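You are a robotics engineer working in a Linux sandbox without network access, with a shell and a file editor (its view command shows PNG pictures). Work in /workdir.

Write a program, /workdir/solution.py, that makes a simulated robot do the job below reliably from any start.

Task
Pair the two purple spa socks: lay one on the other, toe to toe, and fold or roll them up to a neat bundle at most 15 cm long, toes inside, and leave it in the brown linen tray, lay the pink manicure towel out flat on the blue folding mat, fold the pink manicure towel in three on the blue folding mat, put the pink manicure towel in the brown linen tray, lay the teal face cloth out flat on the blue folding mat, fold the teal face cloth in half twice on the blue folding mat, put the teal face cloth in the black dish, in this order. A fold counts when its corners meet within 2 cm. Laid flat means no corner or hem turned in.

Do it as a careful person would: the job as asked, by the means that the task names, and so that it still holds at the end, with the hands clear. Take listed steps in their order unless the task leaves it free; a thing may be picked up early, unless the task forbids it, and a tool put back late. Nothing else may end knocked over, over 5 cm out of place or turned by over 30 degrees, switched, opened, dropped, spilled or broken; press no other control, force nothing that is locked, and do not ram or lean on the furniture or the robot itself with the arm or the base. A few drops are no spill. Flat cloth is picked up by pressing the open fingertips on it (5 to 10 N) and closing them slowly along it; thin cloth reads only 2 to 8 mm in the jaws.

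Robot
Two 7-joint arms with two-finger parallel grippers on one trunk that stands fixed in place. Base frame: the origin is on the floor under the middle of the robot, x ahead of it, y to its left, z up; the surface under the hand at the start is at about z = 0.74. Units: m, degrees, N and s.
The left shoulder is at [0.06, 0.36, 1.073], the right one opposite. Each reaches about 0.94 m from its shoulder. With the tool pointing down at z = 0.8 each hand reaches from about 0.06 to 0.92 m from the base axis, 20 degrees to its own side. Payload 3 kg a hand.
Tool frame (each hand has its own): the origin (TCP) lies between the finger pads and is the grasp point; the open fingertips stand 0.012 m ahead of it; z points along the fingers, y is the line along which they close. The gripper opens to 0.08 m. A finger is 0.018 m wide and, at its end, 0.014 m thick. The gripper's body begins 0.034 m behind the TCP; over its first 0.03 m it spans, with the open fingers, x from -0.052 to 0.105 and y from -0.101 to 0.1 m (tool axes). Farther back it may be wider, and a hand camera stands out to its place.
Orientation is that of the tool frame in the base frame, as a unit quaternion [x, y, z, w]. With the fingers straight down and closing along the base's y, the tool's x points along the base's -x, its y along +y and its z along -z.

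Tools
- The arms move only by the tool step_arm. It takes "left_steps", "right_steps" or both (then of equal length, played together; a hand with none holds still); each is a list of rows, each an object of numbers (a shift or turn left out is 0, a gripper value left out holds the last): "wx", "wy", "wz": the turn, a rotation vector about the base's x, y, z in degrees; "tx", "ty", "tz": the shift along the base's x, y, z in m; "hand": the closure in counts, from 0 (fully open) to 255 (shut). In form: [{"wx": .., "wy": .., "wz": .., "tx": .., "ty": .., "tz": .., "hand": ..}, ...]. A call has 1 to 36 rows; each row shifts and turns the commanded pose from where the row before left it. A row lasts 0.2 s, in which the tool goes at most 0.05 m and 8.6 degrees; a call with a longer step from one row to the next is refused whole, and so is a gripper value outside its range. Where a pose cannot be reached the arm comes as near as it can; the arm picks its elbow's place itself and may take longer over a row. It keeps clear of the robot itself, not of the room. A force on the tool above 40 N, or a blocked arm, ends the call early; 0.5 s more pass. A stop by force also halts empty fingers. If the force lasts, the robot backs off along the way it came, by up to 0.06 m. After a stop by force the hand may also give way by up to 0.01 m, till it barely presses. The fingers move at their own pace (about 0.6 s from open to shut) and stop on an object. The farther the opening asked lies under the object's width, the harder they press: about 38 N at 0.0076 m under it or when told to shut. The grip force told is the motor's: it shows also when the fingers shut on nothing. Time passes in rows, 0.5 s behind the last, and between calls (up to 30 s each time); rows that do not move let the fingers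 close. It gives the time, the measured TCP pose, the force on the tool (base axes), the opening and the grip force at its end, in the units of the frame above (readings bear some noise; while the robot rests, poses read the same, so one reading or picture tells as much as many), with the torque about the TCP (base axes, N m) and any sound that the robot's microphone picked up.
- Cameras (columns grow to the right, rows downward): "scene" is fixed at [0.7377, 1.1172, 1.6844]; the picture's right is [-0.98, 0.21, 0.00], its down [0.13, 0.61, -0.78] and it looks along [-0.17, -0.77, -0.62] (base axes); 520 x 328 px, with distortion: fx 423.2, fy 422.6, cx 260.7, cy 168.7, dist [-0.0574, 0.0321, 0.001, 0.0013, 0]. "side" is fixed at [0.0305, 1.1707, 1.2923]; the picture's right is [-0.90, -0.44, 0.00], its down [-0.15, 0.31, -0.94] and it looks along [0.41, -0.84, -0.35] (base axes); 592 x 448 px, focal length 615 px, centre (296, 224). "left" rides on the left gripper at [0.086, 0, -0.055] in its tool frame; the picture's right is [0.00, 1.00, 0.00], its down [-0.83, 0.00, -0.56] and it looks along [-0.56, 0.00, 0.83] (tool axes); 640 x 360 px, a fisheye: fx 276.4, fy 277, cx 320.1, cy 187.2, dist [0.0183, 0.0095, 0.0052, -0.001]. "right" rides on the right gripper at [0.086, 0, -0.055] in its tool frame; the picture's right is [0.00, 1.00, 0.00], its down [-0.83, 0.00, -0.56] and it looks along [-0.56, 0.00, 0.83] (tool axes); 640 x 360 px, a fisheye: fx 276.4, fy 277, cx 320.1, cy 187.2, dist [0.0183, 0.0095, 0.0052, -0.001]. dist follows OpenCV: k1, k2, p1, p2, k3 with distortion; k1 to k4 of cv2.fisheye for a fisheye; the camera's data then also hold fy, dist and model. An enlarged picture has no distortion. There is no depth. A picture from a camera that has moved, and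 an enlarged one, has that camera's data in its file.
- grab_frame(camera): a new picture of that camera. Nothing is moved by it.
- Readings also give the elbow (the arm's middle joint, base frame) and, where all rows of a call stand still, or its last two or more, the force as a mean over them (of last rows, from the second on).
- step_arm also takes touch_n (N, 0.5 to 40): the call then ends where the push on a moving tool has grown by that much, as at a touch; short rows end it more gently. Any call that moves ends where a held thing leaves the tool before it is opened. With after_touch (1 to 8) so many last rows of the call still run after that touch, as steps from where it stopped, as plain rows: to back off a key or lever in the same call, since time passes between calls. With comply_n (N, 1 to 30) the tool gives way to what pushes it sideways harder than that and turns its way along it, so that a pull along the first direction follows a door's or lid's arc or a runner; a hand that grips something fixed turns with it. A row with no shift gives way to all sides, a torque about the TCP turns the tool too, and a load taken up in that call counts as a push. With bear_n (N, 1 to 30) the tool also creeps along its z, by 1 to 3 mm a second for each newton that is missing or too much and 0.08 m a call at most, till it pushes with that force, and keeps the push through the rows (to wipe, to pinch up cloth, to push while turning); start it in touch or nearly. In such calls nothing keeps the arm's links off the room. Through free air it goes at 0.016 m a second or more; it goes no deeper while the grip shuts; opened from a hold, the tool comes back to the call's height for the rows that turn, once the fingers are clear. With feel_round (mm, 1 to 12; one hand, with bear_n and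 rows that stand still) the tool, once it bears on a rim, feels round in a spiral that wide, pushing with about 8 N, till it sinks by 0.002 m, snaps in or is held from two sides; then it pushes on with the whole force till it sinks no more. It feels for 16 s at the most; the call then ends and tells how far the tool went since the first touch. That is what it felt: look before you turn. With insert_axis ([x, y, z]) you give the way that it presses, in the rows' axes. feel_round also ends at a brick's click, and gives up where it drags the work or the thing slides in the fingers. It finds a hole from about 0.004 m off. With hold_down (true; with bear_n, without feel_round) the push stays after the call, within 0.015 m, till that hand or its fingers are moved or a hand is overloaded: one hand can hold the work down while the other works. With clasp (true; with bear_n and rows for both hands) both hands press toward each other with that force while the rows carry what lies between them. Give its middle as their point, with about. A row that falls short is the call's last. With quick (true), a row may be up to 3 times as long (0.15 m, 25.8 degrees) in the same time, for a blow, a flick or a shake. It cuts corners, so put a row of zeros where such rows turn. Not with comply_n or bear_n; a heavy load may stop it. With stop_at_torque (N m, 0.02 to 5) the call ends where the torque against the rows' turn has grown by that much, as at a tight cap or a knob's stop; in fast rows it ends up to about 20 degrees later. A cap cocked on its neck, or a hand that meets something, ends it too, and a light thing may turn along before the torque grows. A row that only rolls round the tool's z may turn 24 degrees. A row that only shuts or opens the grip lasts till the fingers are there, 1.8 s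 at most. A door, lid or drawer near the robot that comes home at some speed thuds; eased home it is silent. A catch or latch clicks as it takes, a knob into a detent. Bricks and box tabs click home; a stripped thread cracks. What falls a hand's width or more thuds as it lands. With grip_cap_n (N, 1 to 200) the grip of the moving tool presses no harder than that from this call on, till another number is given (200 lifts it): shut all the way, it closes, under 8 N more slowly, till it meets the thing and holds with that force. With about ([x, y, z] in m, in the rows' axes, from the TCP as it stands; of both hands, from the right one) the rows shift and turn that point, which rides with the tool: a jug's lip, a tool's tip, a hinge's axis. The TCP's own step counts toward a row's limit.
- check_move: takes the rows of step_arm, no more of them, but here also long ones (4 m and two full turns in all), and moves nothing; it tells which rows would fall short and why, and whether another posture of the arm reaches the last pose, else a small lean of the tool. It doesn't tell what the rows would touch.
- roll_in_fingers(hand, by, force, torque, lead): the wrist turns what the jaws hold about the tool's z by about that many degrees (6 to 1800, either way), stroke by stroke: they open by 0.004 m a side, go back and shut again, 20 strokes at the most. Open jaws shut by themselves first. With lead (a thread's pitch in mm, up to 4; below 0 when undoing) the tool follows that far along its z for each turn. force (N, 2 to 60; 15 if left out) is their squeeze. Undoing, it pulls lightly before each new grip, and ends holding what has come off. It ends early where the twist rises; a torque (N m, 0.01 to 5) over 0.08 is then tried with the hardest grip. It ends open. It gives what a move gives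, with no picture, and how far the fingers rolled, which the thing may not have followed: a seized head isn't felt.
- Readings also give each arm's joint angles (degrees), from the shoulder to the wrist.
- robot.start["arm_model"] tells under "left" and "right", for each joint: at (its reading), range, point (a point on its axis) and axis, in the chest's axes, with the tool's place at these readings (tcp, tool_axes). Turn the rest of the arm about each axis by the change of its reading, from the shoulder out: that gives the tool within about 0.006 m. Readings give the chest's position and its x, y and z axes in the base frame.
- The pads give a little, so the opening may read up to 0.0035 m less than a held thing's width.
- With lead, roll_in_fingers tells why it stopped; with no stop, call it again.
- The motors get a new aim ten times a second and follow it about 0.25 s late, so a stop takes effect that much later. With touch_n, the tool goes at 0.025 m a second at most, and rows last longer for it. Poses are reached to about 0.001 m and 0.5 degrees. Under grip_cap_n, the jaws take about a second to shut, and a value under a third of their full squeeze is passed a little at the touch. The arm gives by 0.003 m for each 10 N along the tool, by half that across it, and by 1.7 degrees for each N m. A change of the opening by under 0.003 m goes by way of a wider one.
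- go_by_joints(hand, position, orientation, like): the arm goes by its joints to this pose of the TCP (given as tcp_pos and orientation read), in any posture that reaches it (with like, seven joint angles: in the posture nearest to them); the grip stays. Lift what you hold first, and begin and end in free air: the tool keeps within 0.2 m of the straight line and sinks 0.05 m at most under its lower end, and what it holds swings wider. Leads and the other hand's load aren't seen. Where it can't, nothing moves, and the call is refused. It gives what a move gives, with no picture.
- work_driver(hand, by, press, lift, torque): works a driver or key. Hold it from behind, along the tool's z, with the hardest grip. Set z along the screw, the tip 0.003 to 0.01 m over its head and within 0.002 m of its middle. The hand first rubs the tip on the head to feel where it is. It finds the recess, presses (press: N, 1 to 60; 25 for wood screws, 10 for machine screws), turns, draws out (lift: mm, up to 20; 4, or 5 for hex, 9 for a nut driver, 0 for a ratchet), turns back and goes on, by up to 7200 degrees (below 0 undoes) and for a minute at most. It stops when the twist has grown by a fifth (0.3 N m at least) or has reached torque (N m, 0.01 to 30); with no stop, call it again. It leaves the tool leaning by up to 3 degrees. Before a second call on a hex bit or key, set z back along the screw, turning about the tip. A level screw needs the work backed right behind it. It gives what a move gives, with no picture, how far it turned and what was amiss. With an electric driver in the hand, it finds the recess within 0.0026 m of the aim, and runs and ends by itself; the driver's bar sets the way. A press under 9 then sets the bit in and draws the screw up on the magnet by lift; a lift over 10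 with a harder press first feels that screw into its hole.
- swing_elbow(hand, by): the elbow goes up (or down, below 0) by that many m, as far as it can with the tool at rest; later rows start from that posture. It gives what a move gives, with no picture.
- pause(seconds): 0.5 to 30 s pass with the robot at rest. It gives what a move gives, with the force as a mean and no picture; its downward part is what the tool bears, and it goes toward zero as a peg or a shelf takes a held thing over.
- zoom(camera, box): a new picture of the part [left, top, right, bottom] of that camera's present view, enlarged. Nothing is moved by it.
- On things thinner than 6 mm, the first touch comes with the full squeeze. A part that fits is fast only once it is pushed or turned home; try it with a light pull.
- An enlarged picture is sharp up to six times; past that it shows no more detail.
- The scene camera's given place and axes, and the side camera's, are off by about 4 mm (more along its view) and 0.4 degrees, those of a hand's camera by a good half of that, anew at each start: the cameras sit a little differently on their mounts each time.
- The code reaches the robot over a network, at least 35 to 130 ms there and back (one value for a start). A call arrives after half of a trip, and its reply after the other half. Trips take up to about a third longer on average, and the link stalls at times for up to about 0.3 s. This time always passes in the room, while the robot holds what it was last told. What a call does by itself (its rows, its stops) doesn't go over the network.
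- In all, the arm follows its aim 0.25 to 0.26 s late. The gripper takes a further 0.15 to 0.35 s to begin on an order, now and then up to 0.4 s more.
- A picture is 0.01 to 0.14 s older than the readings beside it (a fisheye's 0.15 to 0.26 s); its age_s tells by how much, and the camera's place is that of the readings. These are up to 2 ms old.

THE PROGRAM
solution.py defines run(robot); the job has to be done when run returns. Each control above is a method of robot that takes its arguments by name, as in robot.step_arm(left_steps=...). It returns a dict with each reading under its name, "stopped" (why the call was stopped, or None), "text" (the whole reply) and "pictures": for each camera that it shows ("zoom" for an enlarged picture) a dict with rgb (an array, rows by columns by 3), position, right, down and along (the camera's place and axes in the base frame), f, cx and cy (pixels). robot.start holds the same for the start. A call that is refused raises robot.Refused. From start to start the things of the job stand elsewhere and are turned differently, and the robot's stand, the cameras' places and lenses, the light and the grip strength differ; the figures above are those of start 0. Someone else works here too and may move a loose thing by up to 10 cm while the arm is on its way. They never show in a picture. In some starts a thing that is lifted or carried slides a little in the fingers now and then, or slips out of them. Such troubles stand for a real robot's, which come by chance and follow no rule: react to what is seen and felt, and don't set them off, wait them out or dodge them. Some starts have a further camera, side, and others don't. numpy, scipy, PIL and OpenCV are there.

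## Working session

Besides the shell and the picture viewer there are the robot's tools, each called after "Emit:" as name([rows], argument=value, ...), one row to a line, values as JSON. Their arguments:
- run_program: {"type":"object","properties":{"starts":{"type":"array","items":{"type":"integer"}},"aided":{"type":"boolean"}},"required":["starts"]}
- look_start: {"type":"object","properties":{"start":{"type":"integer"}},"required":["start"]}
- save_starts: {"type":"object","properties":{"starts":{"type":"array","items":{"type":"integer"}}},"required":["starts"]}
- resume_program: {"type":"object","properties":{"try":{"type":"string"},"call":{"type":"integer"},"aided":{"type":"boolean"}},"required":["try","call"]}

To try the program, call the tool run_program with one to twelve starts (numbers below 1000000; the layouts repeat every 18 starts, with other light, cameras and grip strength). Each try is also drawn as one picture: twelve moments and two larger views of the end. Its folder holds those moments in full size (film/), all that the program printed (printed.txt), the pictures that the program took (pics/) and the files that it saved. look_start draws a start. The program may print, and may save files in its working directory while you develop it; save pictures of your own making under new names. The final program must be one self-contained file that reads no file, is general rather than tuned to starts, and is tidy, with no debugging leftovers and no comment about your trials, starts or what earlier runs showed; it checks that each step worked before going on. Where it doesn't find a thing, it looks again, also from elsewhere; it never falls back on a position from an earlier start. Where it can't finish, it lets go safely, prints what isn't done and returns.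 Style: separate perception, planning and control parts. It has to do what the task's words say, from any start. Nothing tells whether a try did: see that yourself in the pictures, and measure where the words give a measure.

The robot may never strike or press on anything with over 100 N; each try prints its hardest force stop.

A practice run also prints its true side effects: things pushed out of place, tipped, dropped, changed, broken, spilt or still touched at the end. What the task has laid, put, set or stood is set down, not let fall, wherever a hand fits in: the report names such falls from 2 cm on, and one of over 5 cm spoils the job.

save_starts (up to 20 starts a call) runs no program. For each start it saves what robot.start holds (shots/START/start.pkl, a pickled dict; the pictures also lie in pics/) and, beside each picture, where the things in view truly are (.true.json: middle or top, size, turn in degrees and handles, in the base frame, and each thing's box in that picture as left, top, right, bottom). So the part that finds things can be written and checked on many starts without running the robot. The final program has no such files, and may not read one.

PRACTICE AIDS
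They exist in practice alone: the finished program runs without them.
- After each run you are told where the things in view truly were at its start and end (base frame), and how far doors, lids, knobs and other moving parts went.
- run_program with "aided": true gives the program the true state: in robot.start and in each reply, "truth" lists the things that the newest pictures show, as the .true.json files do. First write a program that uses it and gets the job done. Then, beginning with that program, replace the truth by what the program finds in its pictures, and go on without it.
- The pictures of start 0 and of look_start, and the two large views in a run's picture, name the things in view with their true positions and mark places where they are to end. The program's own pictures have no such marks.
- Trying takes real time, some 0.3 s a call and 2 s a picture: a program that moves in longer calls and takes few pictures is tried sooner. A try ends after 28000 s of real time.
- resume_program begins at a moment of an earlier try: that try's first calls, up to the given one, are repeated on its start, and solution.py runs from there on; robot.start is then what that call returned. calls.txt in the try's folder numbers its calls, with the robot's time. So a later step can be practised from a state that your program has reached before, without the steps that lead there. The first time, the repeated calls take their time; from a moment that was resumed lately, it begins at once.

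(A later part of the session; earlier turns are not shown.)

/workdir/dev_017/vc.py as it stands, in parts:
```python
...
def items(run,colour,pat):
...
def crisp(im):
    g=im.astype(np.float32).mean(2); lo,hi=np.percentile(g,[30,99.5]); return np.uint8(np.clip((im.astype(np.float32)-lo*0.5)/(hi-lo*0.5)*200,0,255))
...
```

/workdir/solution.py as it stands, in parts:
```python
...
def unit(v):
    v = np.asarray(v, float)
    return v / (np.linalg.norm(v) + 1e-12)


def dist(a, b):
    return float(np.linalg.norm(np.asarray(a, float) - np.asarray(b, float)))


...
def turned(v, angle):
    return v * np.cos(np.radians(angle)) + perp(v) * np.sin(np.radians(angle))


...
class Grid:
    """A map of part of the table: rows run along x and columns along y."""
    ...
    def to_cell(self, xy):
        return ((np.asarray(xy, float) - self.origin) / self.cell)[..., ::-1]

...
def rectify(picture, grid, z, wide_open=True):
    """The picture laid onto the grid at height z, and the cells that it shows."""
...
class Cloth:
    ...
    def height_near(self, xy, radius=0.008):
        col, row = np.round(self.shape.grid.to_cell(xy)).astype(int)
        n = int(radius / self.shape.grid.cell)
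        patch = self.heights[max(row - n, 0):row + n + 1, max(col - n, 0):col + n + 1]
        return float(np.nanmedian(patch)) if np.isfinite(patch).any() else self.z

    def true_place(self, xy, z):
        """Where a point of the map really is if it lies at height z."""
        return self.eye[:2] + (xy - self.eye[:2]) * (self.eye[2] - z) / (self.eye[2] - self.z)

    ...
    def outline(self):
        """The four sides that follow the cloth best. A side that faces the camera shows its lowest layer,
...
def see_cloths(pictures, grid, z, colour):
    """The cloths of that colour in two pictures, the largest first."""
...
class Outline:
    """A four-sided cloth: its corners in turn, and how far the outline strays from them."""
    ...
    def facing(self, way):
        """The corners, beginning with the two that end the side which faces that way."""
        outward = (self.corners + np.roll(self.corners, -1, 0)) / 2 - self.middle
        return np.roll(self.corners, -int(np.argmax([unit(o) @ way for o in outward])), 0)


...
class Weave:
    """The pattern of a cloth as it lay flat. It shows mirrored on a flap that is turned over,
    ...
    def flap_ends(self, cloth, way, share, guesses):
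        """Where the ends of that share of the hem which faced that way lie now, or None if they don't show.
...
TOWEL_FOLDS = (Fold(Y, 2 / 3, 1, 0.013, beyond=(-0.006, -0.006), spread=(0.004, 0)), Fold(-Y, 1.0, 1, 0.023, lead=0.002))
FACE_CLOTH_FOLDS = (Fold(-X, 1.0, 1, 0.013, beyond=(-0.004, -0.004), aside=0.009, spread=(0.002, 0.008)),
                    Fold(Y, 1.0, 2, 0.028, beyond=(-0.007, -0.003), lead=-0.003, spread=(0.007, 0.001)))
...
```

```bash
cd /workdir/dev; sed -n 1,330p p1_perception.py
```

```text
# ======================================================================== perception

# Hue range, least saturation and least brightness of each coloured thing.
COLOURS = {
    "purple": (243, 305, 0.18, 0.10),
    "pink": (312, 372, 0.14, 0.20),
    "teal": (155, 196, 0.36, 0.08),
    "blue": (208, 236, 0.27, 0.12),
    "brown": (13, 33, 0.24, 0.12),
}


def project(picture, points):
    """Pixel columns and rows at which a picture shows base-frame points."""
    d = points - picture["position"]
    x, y, z = d @ picture["right"], d @ picture["down"], d @ picture["along"]
    k = picture.get("dist")
    if picture.get("model") == "fisheye":
        r = np.hypot(x, y) + 1e-9
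        t = np.arctan2(r, z)
        t2 = t * t
        scale = t * (1 + t2 * (k[0] + t2 * (k[1] + t2 * (k[2] + t2 * k[3])))) / r
        u, v = x * scale, y * scale
    else:
        z = np.maximum(z, 1e-3)
        u, v = x / z, y / z
        if k is not None:
            r2 = u * u + v * v
            scale = 1 + r2 * (k[0] + r2 * (k[1] + r2 * k[4]))
            u, v = (u * scale + 2 * k[2] * u * v + k[3] * (r2 + 2 * u * u),
                    v * scale + k[2] * (r2 + 2 * v * v) + 2 * k[3] * u * v)
    return u * picture["f"] + picture["cx"], v * picture.get("fy", picture["f"]) + picture["cy"]


def clear_of_fingers(picture, points, wide_open):
    """Which points a hand's round lens shows above the fingers, and between them if they are wide open."""
    d = points - picture["position"]
    x, y, z = d @ picture["right"], d @ picture["down"], d @ picture["along"]
    return (z > 0.52 * np.hypot(x, y)) & ((y < 0.24 * z) | (wide_open & (np.abs(x) < 0.3 * z) & (y < 0.6 * z)))


class Grid:
    """A map of part of the table: rows run along x and columns along y."""

    def __init__(self, middle, half, cell):
        self.cell = cell
        self.origin = np.asarray(middle, float)[:2] - half
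        self.shape = tuple(int(n) for n in np.round(2 * np.ones(2) * half / cell))

    def points(self, z):
        rows, cols = np.indices(self.shape, dtype=np.float32)
        return np.dstack([self.origin[0] + rows * self.cell, self.origin[1] + cols * self.cell, z + 0 * rows])

    def to_world(self, col_row):
        return np.asarray(col_row, float)[..., ::-1] * self.cell + self.origin

    def to_cell(self, xy):
        return ((np.asarray(xy, float) - self.origin) / self.cell)[..., ::-1]

    def sample(self, layer, xy):
        cells = np.round(self.to_cell(xy)).astype(int)
        return layer[np.clip(cells[..., 1], 0, self.shape[0] - 1), np.clip(cells[..., 0], 0, self.shape[1] - 1)]

    def mark(self, xy):
        """A mask of the cells in which these points lie."""
        cols, rows = np.round(self.to_cell(xy)).astype(int).T
        inside = (rows >= 0) & (rows < self.shape[0]) & (cols >= 0) & (cols < self.shape[1])
        mask = np.zeros(self.shape, np.uint8)
        mask[rows[inside], cols[inside]] = 1
        return mask


def rectify(picture, grid, z, wide_open=True):
    """The picture laid onto the grid at height z, and the cells that it shows."""
    points = grid.points(z)
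    u, v = project(picture, points)
    rows, cols = picture["rgb"].shape[:2]
    seen = (u >= 0) & (u <= cols - 1) & (v >= 0) & (v <= rows - 1) & clear_of_fingers(picture, points, wide_open)
    rgb = cv2.remap(picture["rgb"], u.astype(np.float32), v.astype(np.float32), cv2.INTER_LINEAR)
    return rgb, seen


def colour_mask(rgb, colour, darkest=0.55):
    hue, sat, val = cv2.split(cv2.cvtColor(cv2.GaussianBlur(rgb, (3, 3), 0).astype(np.float32) / 255,
                                           cv2.COLOR_RGB2HSV))
    if colour == "black":
        surround = cv2.morphologyEx(cv2.blur(val, (5, 5)), cv2.MORPH_CLOSE, np.ones((91, 91), np.uint8))
        return (val < darkest * surround) & (sat * val < 0.075)
    low, high, least_sat, least_val = COLOURS[colour]
    mask = ((hue - low) % 360 <= high - low) & (sat >= least_sat) & (val >= least_val)
    if colour == "pink":    # in glare it is nearly white
        mask |= ((hue - 285) % 360 <= 77) & (sat >= 0.035) & (val >= 0.8)
    return mask


def disc(radius):
    return cv2.getStructuringElement(cv2.MORPH_ELLIPSE, (2 * radius + 1, 2 * radius + 1))


def blobs(mask, grid, least_area):
    """Filled connected parts of a mask, the largest first."""
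    mask = cv2.morphologyEx(mask.astype(np.uint8), cv2.MORPH_OPEN, disc(1))
    mask = cv2.morphologyEx(mask, cv2.MORPH_CLOSE, disc(1))
    contours = cv2.findContours(mask, cv2.RETR_EXTERNAL, cv2.CHAIN_APPROX_NONE)[0]
    shapes = [Shape(grid, c) for c in contours if cv2.contourArea(c) * grid.cell ** 2 >= least_area]
    return sorted(shapes, key=lambda shape: -shape.area)


class Shape:
    """The outline of a thing seen from above, with its tightest rectangle."""

    def __init__(self, grid, contour):
        self.grid, self.contour = grid, contour
        self.mask = cv2.drawContours(np.zeros(grid.shape, np.uint8), [contour], -1, 1, -1)
        moments = cv2.moments(contour)
        self.area = moments["m00"] * grid.cell ** 2
        self.middle = grid.to_world([moments["m10"] / moments["m00"], moments["m01"] / moments["m00"]])
        outline = grid.to_world(contour[:, 0])
        if cross(outline, np.roll(outline, -1, 0)).sum() < 0:
            outline = outline[::-1]
        self.outline = resample(outline, 0.001)
        self.box = grid.to_world(cv2.boxPoints(cv2.minAreaRect(contour)))
        a, b = self.box[1] - self.box[0], self.box[2] - self.box[1]
        a, b = sorted((a, b), key=lambda side: -np.linalg.norm(side))
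        self.length, self.width, self.axis = np.linalg.norm(a) + grid.cell, np.linalg.norm(b) + grid.cell, unit(a)
        self.centre = self.box.mean(0)

    @property
    def points(self):
        return self.grid.to_world(np.argwhere(self.mask)[:, ::-1])

    @property
    def hull(self):
        return Shape(self.grid, cv2.convexHull(self.contour))

    @property
    def diameter(self):
        tips = self.outline[::3]
        return float(np.linalg.norm(tips[:, None] - tips[None], axis=2).max())

    def side_towards(self, way):
        """The outward direction of the rectangle's side that faces that way, and its distance from the centre."""
        sides = [(sign * axis, size / 2) for axis, size in ((self.axis, self.length), (perp(self.axis), self.width))
                 for sign in (1, -1)]
        return max(sides, key=lambda side: side[0] @ way)

    def clearance(self, points):
        """How far inside the rectangle each of these points lies; below 0 it is outside."""
        offsets = np.abs((points - self.centre) @ np.c_[self.axis, perp(self.axis)])
        return (np.array([self.length, self.width]) / 2 - offsets).min(-1)

    def contains(self, cloth):
        """Whether a cloth lies inside the rectangle, but for a tip at most."""
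        return np.mean(self.clearance(cloth.surface[:, :2]) > 0) > 0.98


def resample(loop, step):
    """A closed line smoothed a little and cut into equal steps."""
    loop = sum(np.roll(loop, k, 0) for k in (-1, 0, 1)) / 3
    loop = np.vstack([loop, loop[:1]])
    run = np.r_[0, np.cumsum(np.linalg.norm(np.diff(loop, axis=0), axis=1))]
    s = np.arange(0, run[-1], step)
    return np.c_[np.interp(s, run, loop[:, 0]), np.interp(s, run, loop[:, 1])]


@dataclass(frozen=True)
class Thing:
    """A thing of the job. One that keeps its form has its outline at z; sizes are as it lies flat."""
    name: str
    colour: str
    length: float
    width: float
    z: float = MAT_Z + 0.004
    rigid: bool = False

    @property
    def area(self):
        return self.length * self.width

    @property
    def diagonal(self):
        return float(np.hypot(self.length, self.width))


MAT = Thing("blue folding mat", "blue", 0.48, 0.34, MAT_Z, True)
TRAY = Thing("brown linen tray", "brown", 0.32, 0.29, TABLE_Z + 0.03, True)
DISH = Thing("black dish", "black", 0.20, 0.20, TABLE_Z + 0.025, True)
SOCKS = Thing("purple spa socks", "purple", 0.38, 0.08, TABLE_Z + 0.003)
TOWEL = Thing("pink manicure towel", "pink", 0.38, 0.26)
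FACE_CLOTH = Thing("teal face cloth", "teal", 0.26, 0.26)
THINGS = (MAT, TRAY, DISH, SOCKS, TOWEL, FACE_CLOTH)
TABLE_MAP = Grid((0.63, 0.0), np.array([0.45, 0.81]), 0.003)
TABLE_HALF_WIDTH = 0.66
WALL_BEHIND_MAT = 0.52      # from the middle of the mat


def is_whole(shape, seen):
    """Whether a shape keeps off the edge of what the picture shows."""
    return not (shape.mask > cv2.erode(seen.astype(np.uint8), disc(2), borderValue=0)).any()


def on_table(grid, mat):
    """The cells of a grid that lie on the table with the mat."""
    if mat is None:
        return np.ones(grid.shape, bool)
    offsets = grid.points(0)[..., :2] - mat.centre
    return (offsets[..., 0] > -mat.width / 2 - 0.022) & (np.abs(offsets[..., 1]) < TABLE_HALF_WIDTH)


def find_thing(picture, thing, mat):
    """The shapes of a thing in a wide picture, the likeliest first."""
    rgb, seen = rectify(picture, TABLE_MAP, thing.z)
    allowed = seen & on_table(TABLE_MAP, None if thing is MAT else mat)
    if not thing.rigid:
        return blobs(colour_mask(rgb, thing.colour) & allowed, TABLE_MAP, 0.003)
    found = []
    for darkest in (0.45, 0.55, 0.66) if thing.colour == "black" else (None,):
        for rough in blobs(colour_mask(rgb, thing.colour, darkest) & allowed, TABLE_MAP, 0.012):
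            solid = blobs(cv2.morphologyEx(rough.mask, cv2.MORPH_OPEN, disc(6)), TABLE_MAP, 0.02)
            for shape, penalty in [(shape, 0.0) for shape in solid] + [(rough.hull, 0.02)]:
                misfit = max(abs(shape.length / thing.length - 1), abs(shape.width / thing.width - 1)) + penalty
                if misfit < 0.2 and shape.area > 0.6 * shape.length * shape.width and is_whole(shape, seen):
                    found.append((misfit, shape))
    return [shape for _, shape in sorted(found, key=lambda pair: pair[0])]


def displacement(picture, thing, points, mat):
    """How far a thing has moved from the points that it took up, by a picture that shows part of it."""
    grid, most = Grid(points.mean(0), 0.36, 0.003), 37
    rgb, seen = rectify(picture, grid, thing.z, wide_open=False)
    seen &= on_table(grid, mat)
    for other in THINGS:
        if other is not thing and not other.rigid:
            seen &= ~colour_mask(rgb, other.colour)
    if not seen.any():
        return np.zeros(2)
    rgb[~seen] = np.percentile(rgb[seen], 90)
    found = colour_mask(rgb, thing.colour) & seen
    eye = picture["position"]
    shown = eye[:2] + (points[:, :2] - eye[:2]) * (eye[2] - thing.z) / np.maximum(eye[2] - points[:, 2:], 0.02)
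    expected = cv2.morphologyEx(grid.mark(shown), cv2.MORPH_CLOSE, disc(3))
    evidence = np.pad(np.where(found, 1, -1) * seen, most).astype(np.float32)
    misfits = (found.sum() - cv2.matchTemplate(evidence, expected.astype(np.float32), cv2.TM_CCORR)) * grid.cell ** 2
    shifts = (np.moveaxis(np.indices(misfits.shape), 0, -1) - most) * grid.cell
    best = np.unravel_index((misfits + 0.02 * np.linalg.norm(shifts, axis=2)).argmin(), misfits.shape)
    if thing.rigid or np.linalg.norm(shifts[best]) > 0.015: note("displacement", thing.colour, shifts[best], "misfit %.1f of %.1f, found %.1f" % (misfits[best] * 1e4, misfits[most, most] * 1e4, found.sum() * 0.09))  # DEV
    is_sure = np.linalg.norm(shifts[best]) > 0.027 and misfits[most, most] > 2 * misfits[best] + 0.002
    return shifts[best] if is_sure else np.zeros(2)


def camera_offset(pictures, grid):
    """By how much a hand's camera stands lower than it is said to, told by the ends of the mat
    as seen from two places."""
    middles = []
    for picture in pictures:
        rgb = rectify(picture, grid, MAT_Z)[0].astype(float)
        third = len(rgb) // 3
        slope = np.diff((rgb[third:-third, :, 2] - rgb[third:-third, :, 0]).mean(0))
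        across = (np.arange(len(slope)) - len(slope) / 2) * grid.cell
        ends = [np.where(np.abs(across + sign * MAT.length / 2) < 0.02, sign * slope, 0) for sign in (1, -1)]
        if min(end.max() for end in ends) < 3:
            return 0.0
        middles.append(np.mean([np.average(across, weights=np.maximum(end - 0.3 * end.max(), 0)) for end in ends]))
    first, second = (picture["position"] for picture in pictures)
    if abs(first[1] - second[1]) < 0.05:
        return 0.0
    parallax = (middles[1] - middles[0]) / (first[1] - second[1])
    return float(np.clip(parallax * (first[2] - MAT_Z), -0.015, 0.015))


def grain(rgb, mask):
    """The fine pattern of the cloth inside the mask, free of its outline and of the lighting."""
    weight = cv2.erode(mask.astype(np.uint8), disc(1)).astype(np.float32)
    light = np.log(rgb.astype(np.float32).sum(2) + 30)
    fine, coarse = (cv2.GaussianBlur(light * weight, (0, 0), s) / (cv2.GaussianBlur(weight, (0, 0), s) + 1e-4)
                    for s in (0.7, 3.0))
    return np.tanh((fine - coarse) / 0.04) * weight


class Cloth:
    """A cloth seen from two places: its outline, and how high its top lies at each point."""

    def __init__(self, shape, rgb, eye, z, heights, whole):
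        self.shape, self.rgb, self.eye, self.z, self.heights, self.whole = shape, rgb, eye, z, heights, whole

    def height_near(self, xy, radius=0.008):
        col, row = np.round(self.shape.grid.to_cell(xy)).astype(int)
        n = int(radius / self.shape.grid.cell)
        patch = self.heights[max(row - n, 0):row + n + 1, max(col - n, 0):col + n + 1]
        return float(np.nanmedian(patch)) if np.isfinite(patch).any() else self.z

    def true_place(self, xy, z):
        """Where a point of the map really is if it lies at height z."""
        return self.eye[:2] + (xy - self.eye[:2]) * (self.eye[2] - z) / (self.eye[2] - self.z)

    def level(self, percent):
        """The height under which that share of the cloth's top lies."""
        known = self.heights[np.isfinite(self.heights)]
        return float(np.percentile(known, percent)) if known.size else self.z

    @property
    def ridge(self):
        return self.level(97) - self.level(25)

    @property
    def is_measured(self):
        """Whether the two views agreed on most of the cloth."""
        return np.isfinite(self.heights).sum() > 0.5 * self.shape.mask.sum()

    @cached_property
    def outline(self):
        """The four sides that follow the cloth best. A side that faces the camera shows its lowest layer,
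        any other its highest."""
        outline = fit_outline(self.shape)
        sharp = [corner.on_map for corner in find_corners(self) if corner.likeness > 0.4]
        corners = np.array([next((point for point in sharp if dist(point, corner) < 0.012), corner) for corner in outline.corners])
        top = self.true_place(corners, max(self.level(30) - 0.003, self.z))
        inward = np.array([perp(unit(side)) for side in np.roll(corners, -1, 0) - corners])
        for normals in (inward, np.roll(inward, 1, 0)):
            top += normals * np.maximum(((corners - top) * normals).sum(1, keepdims=True), 0)
        return Outline(top, outline.stray)

    @property
    def surface(self):
        """The points of the cloth's top, in space."""
        heights = np.nan_to_num(self.heights, nan=self.level(50)).astype(np.float32)
        heights = cv2.medianBlur(heights, 5)[self.shape.mask > 0][:, None]
        return np.c_[self.true_place(self.shape.points, heights), heights]
```

```bash
cd /workdir/dev; sed -n 330,600p p1_perception.py
```

```text
def stereo_heights(grid, z, eyes, patterns, levels):
    """For each cell of the first view, the level at which the second view agrees with it best."""
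    def blur(a):
        return cv2.GaussianBlur(a, (0, 0), 3.0)

    costs = []
    for level in levels:
        first, second = ((eye[2] - level) / (eye[2] - z) for eye in eyes)
        a, b = (grid.to_cell(eye[:2]) for eye in eyes)
        shift = b + (a * (1 - first) - b) / second
        warp = np.float32([[first / second, 0, shift[0]], [0, first / second, shift[1]]])
        moved = cv2.warpAffine(patterns[1], warp, grid.shape[::-1], flags=cv2.INTER_LINEAR | cv2.WARP_INVERSE_MAP)
        costs.append(blur((patterns[0] - moved) ** 2) / (blur(patterns[0] ** 2 + moved ** 2) + 1e-4))
    costs = np.array(costs)
    best = np.clip(costs.argmin(0), 1, len(levels) - 2)
    below, here, above = (np.take_along_axis(costs, (best + k)[None], 0)[0] for k in (-1, 0, 1))
    between = np.clip(0.5 * (below - above) / (below + above - 2 * here + 1e-6), -1, 1)
    return np.where(here < 0.45, levels[best] + between * (levels[1] - levels[0]), np.nan)


def see_cloths(pictures, grid, z, colour):
    """The cloths of that colour in two pictures, the largest first."""
    views = [rectify(picture, grid, z) for picture in pictures]
    masks = [colour_mask(rgb, colour) & seen for rgb, seen in views]
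    eyes = [picture["position"] for picture in pictures]
    patterns = [grain(rgb, mask) for (rgb, _), mask in zip(views, masks)]
    heights = stereo_heights(grid, z, eyes, patterns, np.arange(TABLE_Z - 0.008, TABLE_Z + 0.08, 0.002))
    return [Cloth(shape, views[0][0], eyes[0], z, np.where(shape.mask, heights, np.nan), is_whole(shape, views[0][1]))
            for shape in blobs(masks[0], grid, 0.002)]


@dataclass
class Corner:
    """A point of the outline that may be a corner of the cloth."""
    point: np.ndarray
    on_map: np.ndarray
    edges: tuple        # unit vectors along the outline, ahead and behind
    angle: float
    height: float
    likeness: float     # 0 to 1: square, sharp, straight-edged and lying low

    @property
    def inward(self):
        return unit(self.edges[0] + self.edges[1])


def fit_line(points):
    middle = points.mean(0)
    _, spread, axes = np.linalg.svd(points - middle, full_matrices=False)
    along = axes[0] * np.sign(axes[0] @ (points[-1] - points[0]))
    return middle, along, spread[1] / np.sqrt(len(points))


def meet(p, u, q, v):
    return p + u * cross(q - p, v) / cross(u, v)


def turn_between(a, b):
    return np.degrees(np.arctan2(cross(a, b), (a * b).sum(-1)))


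def find_corners(cloth):
    """The jutting points of a cloth's outline, rated by how much they look like its corners."""
    outline = cloth.shape.outline
    count = len(outline)
    angles = turn_between(np.roll(outline, -14, 0) - outline, np.roll(outline, 14, 0) - outline) % 360
    corners, taken = [], []
    for i in np.argsort(angles):
        if angles[i] > 140:
            break
        if any(min(abs(i - j), count - abs(i - j)) < 18 for j in taken):
            continue
        taken.append(i)
        (p, u, bend_u), (q, v, bend_v) = (fit_line(outline[(i + sign * np.arange(4, 24)) % count]) for sign in (1, -1))
        angle = turn_between(u, v) % 360
        if not 5 < angle < 160:
            continue
        tip = meet(p, u, q, v)
        blunt = np.linalg.norm(outline - tip, axis=1).min()
        point = tip if blunt < 0.004 else outline[i]
        height = cloth.height_near(point + 0.014 * unit(u + v))
        doubt = (((angle - 93) / 14) ** 2 + (max(0, blunt - 0.0012) / 0.0015) ** 2
                 + ((bend_u + bend_v) / 0.0012) ** 2 + min(2.0, (max(0, height - MAT_Z - 0.009) / 0.010) ** 2))
        corners.append(Corner(cloth.true_place(point, height), point, (u, v), angle, height, float(np.exp(-doubt / 2))))
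    return corners


@dataclass
class Outline:
    """A four-sided cloth: its corners in turn, and how far the outline strays from them."""
    corners: np.ndarray
    stray: float

    @property
    def sides(self):
        return np.linalg.norm(np.roll(self.corners, -1, 0) - self.corners, axis=1)

    @property
    def middle(self):
        return self.corners.mean(0)

    def facing(self, way):
        """The corners, beginning with the two that end the side which faces that way."""
        outward = (self.corners + np.roll(self.corners, -1, 0)) / 2 - self.middle
        return np.roll(self.corners, -int(np.argmax([unit(o) @ way for o in outward])), 0)


def gap_to_side(points, a, b):
    share = np.clip((points - a) @ (b - a) / ((b - a) @ (b - a)), 0, 1)
    return np.linalg.norm(points - a - share[:, None] * (b - a), axis=1), share


def fit_outline(shape):
    """The four straight sides that follow a shape's outline best."""
    points = shape.outline
    corners = shape.box if cross(shape.box[1] - shape.box[0], shape.box[2] - shape.box[1]) > 0 else shape.box[::-1]
    for _ in range(3):
        gaps, shares = map(np.array, zip(*(gap_to_side(points, corners[i], corners[(i + 1) % 4]) for i in range(4))))
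        lines = []
        for i in range(4):
            own = points[(gaps.argmin(0) == i) & (np.abs(shares[i] - 0.5) < 0.44)]
            if len(own) < 20:
                return Outline(corners, 1.0)
            lines.append(fit_line(own)[:2])
        if any(abs(cross(lines[i - 1][1], lines[i][1])) < 0.5 for i in range(4)):
            return Outline(corners, 1.0)
        corners = np.array([meet(*lines[i - 1], *lines[i]) for i in range(4)])
    missing = max(np.linalg.norm(points - corner, axis=1).min() for corner in corners)
    return Outline(corners, float(max(gaps.min(0).max(), 0.7 * missing)))


def is_flat(cloth, linen):
    """Whether a cloth lies spread to its full size, with no ridge and no corner or hem turned in."""
    outline = cloth.outline
    sharp = [corner.on_map for corner in find_corners(cloth) if corner.likeness > 0.15]
    note("flat?", "%.3f" % (cloth.shape.area / linen.length / linen.width), outline.sides.round(3), "stray %.4f ridge %.4f" % (outline.stray, cloth.level(97) - cloth.level(25)), "base %.4f" % cloth.level(25), [int(100 * c.likeness) for c in find_corners(cloth)])  # DEV
    return (cloth.shape.area > 0.96 * linen.area and outline.stray < 0.0105 and cloth.ridge < 0.008
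            and all(any(dist(corner, point) < 0.015 for point in sharp) for corner in outline.corners))


def lies_square(shape, linen, mat):
    """Whether a cloth's sides, and its length if it has one, run like those of the mat."""
    return (shape.side_towards(mat.axis)[0] @ mat.axis > 0.95
            and (linen.length == linen.width or abs(shape.axis @ mat.axis) > 0.9))


class Weave:
    """The pattern of a cloth as it lay flat. It shows mirrored on a flap that is turned over,
    which tells where the flap's corners lie even if no edge shows."""

    PATCH = 21      # half the side of the patch that is looked for, in cells
    INSETS = ((0.027, 0.027), (0.03, 0.048), (0.05, 0.03))

    def __init__(self, cloth):
        self.grid, self.outline, self.pattern = cloth.shape.grid, cloth.outline, grain(cloth.rgb, cloth.shape.mask)

    def flap_ends(self, cloth, way, share, guesses):
        """Where the ends of that share of the hem which faced that way lie now, or None if they don't show.
        At a corner only the nearest patch counts, so that one which is turned in is not taken for lying flat."""
        a, b = self.outline.facing(way)[:2]
        along, now_along = unit(b - a), unit(guesses[1] - guesses[0])
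        mirror = np.c_[now_along, -perp(now_along)] @ np.array([along, perp(along)])
        ends = []
        for end, sign, guess in zip((a, a + (b - a) * share), (1, -1), guesses):
            insets = self.INSETS if sign < 0 and share < 1 else self.INSETS[:1]
            found = (self._find(cloth, end, sign * along * aside + perp(along) * deep, mirror, guess) for aside, deep in insets)
            ends.append(next((place for place in found if place is not None), None))
        return None if any(end is None for end in ends) else np.array(ends)

    def _find(self, cloth, point, inset, mirror, guess):
        """Where a point of the flat cloth lies now, told by the patch that far inside it."""
        grid, n = cloth.shape.grid, self.PATCH
        pattern, expected = grain(cloth.rgb, cloth.shape.mask), guess + mirror @ inset
        scale = (cloth.eye[2] - cloth.z) / (cloth.eye[2] - cloth.height_near(expected, 0.02))
        offsets = (np.moveaxis(np.indices((2 * n + 1, 2 * n + 1)), 0, -1) - n) * grid.cell
        possible = ((np.linalg.norm(grid.points(0)[..., :2] - expected, axis=2) < 0.06)
                    & (cv2.blur(cloth.shape.mask.astype(np.float32), (2 * n, 2 * n)) > 0.8))[n:-n, n:-n]
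        matches = []
        for angle in range(-15, 16, 3):
            warp = scale * np.c_[turned(mirror[:, 0], angle), turned(mirror[:, 1], angle)]
            cells = self.grid.to_cell(point + inset + offsets @ np.linalg.inv(warp).T).astype(np.float32)
            patch = cv2.remap(self.pattern, cells[..., 0], cells[..., 1], cv2.INTER_LINEAR)
            _, score, _, cell = cv2.minMaxLoc(cv2.matchTemplate(pattern, patch, cv2.TM_CCOEFF_NORMED) * possible)
            matches.append((score, grid.to_world(np.add(cell, n)), warp))
        score, place, warp = max(matches, key=lambda match: match[0])
        note("  weave %.2f" % score)  # DEV
        return cloth.true_place(place - warp @ inset, cloth.height_near(place, 0.015)) if score > 0.43 else None


@dataclass
class Sock:
    """A sock lying stretched out: three points of its middle line."""
    toe: np.ndarray
    heel: np.ndarray
    cuff: np.ndarray
    shape: Shape

    @property
    def foot(self):
        return unit(self.toe - self.heel)

    @property
    def leg(self):
        return unit(self.cuff - self.heel)

    @property
    def bend(self):
        """Which way the sock bends, +1 or -1; it changes when the sock is turned over."""
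        return np.sign(cross(self.foot, self.leg))

    @property
    def heel_side(self):
        return -unit(self.foot + self.leg)

    def lies_like(self, other):
        return self.bend == other.bend and self.foot @ other.foot > 0.85 and dist(self.heel, other.heel) < 0.25


def fit_sock(shape):
    """The sock that a shape shows, or None if it is not one straight foot and one straight leg."""
    if not 0.30 < shape.length < 0.42:
        return None
    points = shape.points
    tips = shape.outline[::4]
    spans = np.linalg.norm(tips[:, None] - tips[None], axis=2)
    a, b = tips[list(np.unravel_index(spans.argmax(), spans.shape))]
    share = (points - a) @ (b - a) / spans.max() ** 2
    limbs = []
    for shares in (np.arange(0.40, 0.17, -0.02), np.arange(0.60, 0.83, 0.02)):
        middles = np.array([points[np.abs(share - s) < 0.01].mean(0) for s in shares])
        limbs.append(fit_line(middles))
    if max(limb[2] for limb in limbs) > 0.004 or not 20 < abs(turn_between(limbs[0][1], -limbs[1][1])) < 80:
        return None
    heel = meet(*limbs[0][:2], *limbs[1][:2])
    ends, taper = [], []
    for _, along, _ in limbs:
        run = (points - heel) @ along
        ends.append(heel + along * np.percentile(run, 99.8))
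        last, before = (np.count_nonzero(np.abs(run - run.max() + d) < 0.008) for d in (0.012, 0.06))
        taper.append(last / max(before, 1))
    toe = int(np.argmin(taper))
    return Sock(ends[toe], heel, ends[1 - toe], shape)


def part_beside(shapes, base):
    """The largest part of these shapes that lies beside the sock base, or None."""
    grid = shapes[0].grid
    covered = cv2.dilate(grid.mark(base.shape.points), disc(5))
    parts = blobs(sum(shape.mask for shape in shapes) > covered, grid, 0.0004)
    return parts[0] if parts else None


def covers(shapes, base):
    """Whether the shapes still take up the place of the sock base."""
    return shapes[0].grid.sample(sum(shape.mask for shape in shapes), base.shape.points).mean() > 0.9


def ends_along(cloth, way):
    """The two ends of a cloth, on the line that runs that way through its middle."""
    middle = cloth.shape.middle
    return [middle + way * run for run in np.percentile((cloth.surface[:, :2] - middle) @ way, [0.1, 99.9])]


def loose_end(shape, away_from):
    """The tip of a shape that lies farthest from a point, and the way it points."""
    points = shape.points
    gaps = np.linalg.norm(points - points[np.argmax(np.linalg.norm(points - away_from, axis=1))], axis=1)
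    near, far = (points[np.abs(gaps - min(gap, share * gaps.max())) < 0.01].mean(0) for gap, share in ((0.05, 0.4), (0.09, 0.9)))
    outward = unit(near - far)
    return near + outward * ((points[gaps < 0.07] - near) @ outward).max(), outward
```

```bash
cd /workdir/dev; cat t27.py; echo -----; cat t33.py; echo ----; cat t21.py; cat lib.py | head -40; ls ../runs | head -100 | tr '\n' ' '
```

```text
# collect every fold/nudge look: (run,label,fold index,weave,before outline,cloth)
import sys,glob,pickle,re,numpy as np,cv2
sys.path.insert(0,'/workdir'); import solution as S
from solution import *
from vc import items
S.note=lambda *a:None
def load(f,colour):
    p,m,h,z=pickle.load(open(f,'rb')); c=S.see_cloths(p,S.Grid(m,np.array(h),0.001),z,colour)[0]; c.p=p; return c
def looks(pattern,colour):
    for run in sorted(sum((glob.glob('/workdir/runs/'+g) for g in pattern.split(',')),[])):
        it=items(run,colour,'.'); k=-1; prev=None
        for j,x in enumerate(it):
            lab=x[1]
            if not re.search('fold|nudged|stowed',lab): k=-1; prev=x; continue
            if k<0 and 'fold' not in lab: prev=x; continue
            c=load(x[0],colour)
            if k<0: last=load(prev[0],colour); w=Weave(last)
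            if 'fold' in lab:
                b=last.outline; a=c.outline
                if not(a.stray>b.stray+0.012 or abs(a.sides.sum()-b.sides.sum())>0.04): last=c; k=max(k,0) if k>=0 else -1; prev=x; continue
                k+=1; before=b
            last=c; prev=x
            yield run.split('/')[-1].replace('_start','.'),lab,k,w,before,c
if __name__=='__main__':
    np.set_printoptions(precision=0,suppress=True,linewidth=200)
    colour=sys.argv[2]; folds=dict(pink=TOWEL_FOLDS,teal=FACE_CLOTH_FOLDS)[colour]; out={0:[],1:[]}
    for run,lab,k,w,before,c in looks(sys.argv[1],colour):
        if 'stowed' in lab or k>1: continue
        f=folds[k]; goals=f.goals(before); e=w.flap_ends(c,f.way,1/f.layers,goals)
        if e is None: print(run,lab,'none'); continue
        err=f.errors(e,goals); a,b=c.outline.facing(f.way)[:2]; A,B,C,D=before.facing(f.way); n=perp(unit(b-a))
        # material conservation: fold line lies midway between the old edge and the flap's end
        shift=np.array([(2*a-A-e[0])@n,(2*b-B-e[1])@n])
        out[k].append((run,lab,err[:,0]*1000,shift*1000,err[0,1]*1000))
    for k in out:
        s=np.array([o[3] for o in out[k]]); first=np.array(['fold' in o[1] for o in out[k]]); print('fold',k,'median',np.median(s[first],0),'mad',np.median(abs(s[first]-np.median(s[first],0)),0))
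        print(' | '.join('%s %s e%s s%s a%d'%(o[0][4:],o[1][:-3 if 'fold' in o[1] else -5],o[2],o[3],o[4]) for o in out[k]).replace('.]',']').replace('. ',' '))
-----
# open corner close-ups before / after the tow
import sys,glob,pickle,re,numpy as np,cv2
sys.path.insert(0,'/workdir'); import solution as S
from solution import *
from vc import items,crisp
S.note=lambda *a:None
def load(f,colour):
    p,m,h,z=pickle.load(open(f,'rb')); c=S.see_cloths(p,S.Grid(m,np.array(h),0.001),z,colour)[0]; c.p=p; return c
px=300; ims=[]
def pic(f,lab,turn):
    c=load(f,'teal'); q=c.outline.facing(turned(Y,turn))[3]; g=S.Grid(q+unit(c.outline.middle-q)*0.02,0.04,0.08/px); im=crisp(S.rectify(c.p[0],g,0.755)[0]).copy()
    e=(c.eye[:2]-q)/(c.eye[2]-0.755)*0.01; cv2.arrowedLine(im,(40,40),tuple(int(v) for v in 40+e[::-1]/g.cell),(255,255,255),1)
    im=cv2.warpAffine(im,cv2.getRotationMatrix2D((px/2,px/2),-turn,1),(px,px))
    n=int(0.02/g.cell); cv2.line(im,(4,px-22),(4+n,px-22),(255,255,0),2); cv2.putText(im,lab+' par %s'%(turned(e,-turn)*1000).round(),(3,px-5),0,0.45,(255,255,0),1); ims.append(im)
for run in sorted(glob.glob('/workdir/runs/'+sys.argv[1])):
    L=open(run+'/log.txt').read(); ms=re.findall(r'STOWED turn (-?\d+).*\n.*VERDICT (\w+) (\w+)',L); it=items(run,'teal','.'); s=run.split('start')[1]; n=0
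    for k in range(1,len(it)):
        if it[k][1].endswith('stowed'):
            t,m,ok=ms[n]; n+=1
            if re.match(sys.argv[2],m) and s not in ('54','61','68'): pic(it[k-1][0],s+' before',0); pic(it[k][0],s+' '+m,int(t))
C=6; ims+=[ims[0]*0]*(-len(ims)%C); cv2.imwrite('/workdir/v/a.png',np.vstack([np.hstack(ims[i:i+C]) for i in range(0,len(ims),C)])[...,::-1])
----
import sys,glob,pickle,re,numpy as np,cv2,time
sys.path.insert(0,'/workdir'); import solution as S
from solution import *
from vc import items,crisp
S.note=lambda *a:None
np.set_printoptions(precision=0,suppress=True,linewidth=200)
def load(f,colour):
    p,m,h,z=pickle.load(open(f,'rb')); c=S.see_cloths(p,S.Grid(m,np.array(h),0.001),z,colour)[0]; c.p=p; return c
def measure(w,c,fold,ways):
    for way in ways:
        a,b,cc,d=c.outline.facing(way); e=w.flap_ends(c,fold.way,1/fold.layers,np.array([d,cc]))
        if e is not None:
            out=unit(cc+d-a-b); side=unit(b-a); n=perp(side)
            return e,'T %s O %s gap %s side %s'%(((e-a)@n*1000).round(),((np.array([d,cc])-a)@n*1000).round(),((np.array([d,cc])-e)@n*1000).round(),((e-np.array([d,cc]))@side*1000).round()),way
    return None,None,ways[0]
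ims=[]
def pic(c,e,way,lab,half):
    px=300; g=S.Grid(c.outline.middle,half,2*half/px); z=c.level(40); im=crisp(S.rectify(c.p[0],g,z)[0]).copy()
    for q in ([] if e is None else e): cv2.circle(im,tuple(int(v) for v in g.to_cell(q)),3,(255,0,0),1)
    a,b,cc,d=c.outline.facing(way); ang=heading(a+b-cc-d); im=cv2.warpAffine(im,cv2.getRotationMatrix2D((px/2,px/2),-ang,1),(px,px))
    n=int(0.02/g.cell); cv2.line(im,(4,px-22),(4+n,px-22),(255,255,0),2); cv2.putText(im,lab,(3,px-5),0,0.45,(255,255,0),1); ims.append(im)
colour=sys.argv[2]; folds=dict(pink=TOWEL_FOLDS,teal=FACE_CLOTH_FOLDS)[colour]
for run in sorted(sum((glob.glob('/workdir/runs/'+g) for g in sys.argv[1].split(',')),[])):
    it=items(run,colour,'.'); s=run.split('start')[1]
    for k in range(1,len(it)):
        if 'stowed' in it[k][1] and 'stowed' not in it[k-1][1]:
            j=k-1
            while re.search('fold|nudged|probed',it[j][1]): j-=1
            w=Weave(load(it[j][0],colour)); c0=load(it[k-1][0],colour); f=folds[1]; half=0.1 if colour=='teal' else 0.16
            e0,t0,w0=measure(w,c0,f,[f.way]); pic(c0,e0,w0,s+' '+it[k-1][1],half); print(s,it[k][1],'before',t0)
            for m in range(k,len(it)):
                if 'stowed' not in it[m][1] or (m>k and len(sys.argv)<4): break
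                c1=load(it[m][0],colour); e1,t1,w1=measure(w,c1,f,[turned(f.way,a) for a in (-70,-20,-120)]); print('            after',t1); pic(c1,e1,w1,s+' '+it[m][1],half)
ims+=[ims[0]*0]*(-len(ims)%6); cv2.imwrite('/workdir/v/a.png',np.vstack([np.hstack(ims[i:i+6]) for i in range(0,len(ims),6)])[...,::-1])
import os
exec(''.join(open('/workdir/dev/'+f).read() for f in ['p0_head.py','devlib.py','p1_perception.py','p2_planning.py','p3_control.py']+(['p4_job.py'] if os.path.exists('/workdir/dev/p4_job.py') else [])))
import glob
def note(*a): print(*a)
def show(ims,cols,name='a'):
    H=max(i.shape[0] for i in ims); W=max(i.shape[1] for i in ims)
    out=np.zeros((H*((len(ims)+cols-1)//cols),W*cols,3),np.uint8)
    for n,im in enumerate(ims): out[n//cols*H:n//cols*H+im.shape[0],n%cols*W:n%cols*W+im.shape[1]]=im
    cv2.imwrite('/workdir/v/%s.png'%name,out[...,::-1]); print(out.shape)
002_start0 003_start0 003_start1 003_start4 003_start5 004_start0 004_start1 004_start10 004_start12 004_start13 004_start17 004_start2 004_start3 004_start5 004_start6 004_start7 004_start9 005_start0 005_start1 005_start10 005_start12 005_start16 005_start17 005_start2 005_start3 005_start5 005_start6 005_start7 005_start9 006_start3 007_start3 008_start0 008_start1 008_start2 008_start3 008_start4 008_start5 009_start0 009_start1 009_start10 009_start11 009_start2 009_start3 009_start4 009_start5 009_start6 009_start7 009_start8 009_start9 010_start0 010_start1 010_start10 010_start11 010_start2 010_start3 010_start4 010_start5 010_start6 010_start7 010_start8 010_start9 011_start0 011_start1 011_start12 011_start13 011_start16 011_start17 011_start2 011_start3 011_start4 011_start7 011_start8 011_start9 013_start0 013_start1 013_start12 013_start13 013_start15 013_start17 013_start2 013_start3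 013_start4 013_start5 013_start7 013_start9 014_start0 014_start1 014_start12 014_start13 014_start15 014_start17 014_start2 014_start3 014_start4 014_start5 014_start7 014_start9 015_start0 015_start1 015_start10 
```

```bash
cd /workdir/dev; cat > t34.py <<'EOF'
# tips of the layers at the open corner, before and after the tow
import sys,glob,pickle,re,numpy as np,cv2
sys.path.insert(0,'/workdir'); import solution as S
from solution import *
from vc import items,crisp
S.note=lambda *a:None
np.set_printoptions(precision=0,suppress=True,linewidth=200)
def load(f,colour):
    p,m,h,z=pickle.load(open(f,'rb')); c=S.see_cloths(p,S.Grid(m,np.array(h),0.001),z,colour)[0]; c.p=p; return c
def tips_at(cloth,corner):
    outward=unit(corner-cloth.outline.middle)
    near=cloth.shape.outline[np.linalg.norm(cloth.shape.outline-corner,axis=1)<0.05]
    out=[]
    for a in (-30,0,30):
        way=turned(outward,a); tip=near[np.argmax(near@way)]
        out.append(cloth.true_place(tip,cloth.height_near(tip-way*0.006,0.003)))
    return np.array(out)
ims=[]; px=int(sys.argv[4]) if len(sys.argv)>4 else 260
colour=sys.argv[2]; f=dict(pink=TOWEL_FOLDS,teal=FACE_CLOTH_FOLDS)[colour][1]
def pic(c,w,turn,lab):
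    now=c.outline.facing(turned(f.way,turn)); e=w.flap_ends(c,f.way,1/f.layers,now[[3,2]]); res=[]
    for i,q in enumerate(now[[3,2]][:3-f.layers]):
        T=tips_at(c,q); P=T if e is None else np.vstack([T,e[i]]); gap=np.linalg.norm(P[:,None]-P[None],axis=2).max(); old=-1 if e is None else dist(e[i],q)
        res.append('%d/%d'%(gap*1000,old*1000))
        g=S.Grid(q+unit(c.outline.middle-q)*0.02,0.04,0.08/px); z=0.755; im=crisp(S.rectify(c.p[0],g,z)[0]).copy()
        for k,t in enumerate(P):
            h=c.height_near(t+unit(c.outline.middle-t)*0.01,0.003); tt=c.eye[:2]+(t-c.eye[:2])*(c.eye[2]-z)/(c.eye[2]-h)
            cv2.circle(im,tuple(int(v) for v in g.to_cell(tt)),3,(255,0,0) if k==3 else (255,255,0),1)
        im=cv2.warpAffine(im,cv2.getRotationMatrix2D((px/2,px/2),-turn,1),(px,px))
        n=int(0.02/g.cell); cv2.line(im,(4,px-22),(4+n,px-22),(255,255,0),2); cv2.putText(im,lab+' '+res[-1]+' s%d'%(c.outline.stray*1000),(3,px-5),0,0.45,(255,255,0),1); ims.append(im)
    return res,e is not None
for run in sorted(sum((glob.glob('/workdir/runs/'+g) for g in sys.argv[1].split(',')),[])):
    L=open(run+'/log.txt').read(); ms=re.findall(r'STOWED turn (-?\d+).*\n.*VERDICT (\w+) (\w+)',L); it=items(run,colour,'.'); s=run.split('start')[1]; n=0
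    for k in range(1,len(it)):
        if it[k][1].endswith('stowed'):
            if ms:
                t,m,ok=ms[n]; n+=1
                if not re.match(sys.argv[3],m): continue
            elif 'stowed' in it[k-1][1]: continue
            j=k-1
            while re.search('fold|nudged|probed|stowed',it[j][1]): j-=1
            w=Weave(load(it[j][0],colour)); c0=load(it[k-1][0],colour); c1=load(it[k][0],colour)
            if not ms:
                m=''; t=next((a for a in (-70,-20,-120) if w.flap_ends(c1,f.way,1/f.layers,c1.outline.facing(turned(f.way,a))[[3,2]]) is not None),-70)
            print(s,m,'before',pic(c0,w,0,s+' before'),'after',pic(c1,w,int(t),s+' '+m),'stray %.1f %.1f'%(c0.outline.stray*1000,c1.outline.stray*1000),(Outline(c1.outline.facing(turned(f.way,int(t))),0).sides-Outline(c0.outline.facing(f.way),0).sides)*1000,flush=True)
C=6 if colour=='teal' else 8; ims+=[ims[0]*0]*(-len(ims)%C); cv2.imwrite('/workdir/v/a.png',np.vstack([np.hstack(ims[i:i+C]) for i in range(0,len(ims),C)])[...,::-1])
EOF
python3 t34.py '018_*' teal C 280
```

```text
54 C0 before (['20/13'], True) after (['30/31'], True) stray 8.2 13.0 [ 12. -15.  18.  -1.]
55 C0 before (['2/5'], True) after (['8/7'], True) stray 3.8 4.2 [ 0. -3.  2. -4.]
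56 C0 before (['17/15'], True) after (['32/17'], True) stray 6.5 15.3 [ 7.  1.  6. -5.]
58 C1 before (['12/13'], True) after (['24/18'], True) stray 5.0 11.0 [ 4. -2.  1.  0.]
59 C1 before (['3/2'], True) after (['13/9'], True) stray 4.8 5.1 [-0.  3.  4.  3.]
61 C0 before (['9/14'], True) after (['16/15'], True) stray 5.8 12.8 [-10.  -5.  37. -17.]
63 C1 before (['11/10'], True) after (['23/19'], True) stray 5.3 10.0 [ 3. -7.  8. -1.]
64 C1 before (['14/11'], True) after (['14/15'], True) stray 5.4 3.8 [ 5. -5.  1.  5.]
67 C0 before (['2/5'], True) after (['11/12'], True) stray 4.3 6.4 [  1. -17.  14.  -1.]
68 C0 before (['12/13'], True) after (['15/5'], True) stray 4.9 23.7 [-14.  22.  56. -35.]
68 C1 before (['8/6'], True) after (['46/-1000'], False) stray 3.5 20.0 [ -7.  43.  46. -38.]
69 C1 before (['9/10'], True) after (['17/12'], True) stray 4.4 5.6 [ 0. -0.  4. -9.]
70 C1 before (['12/9'], True) after (['20/14'], True) stray 5.1 4.2 [  6. -10.  -0.   5.]
```

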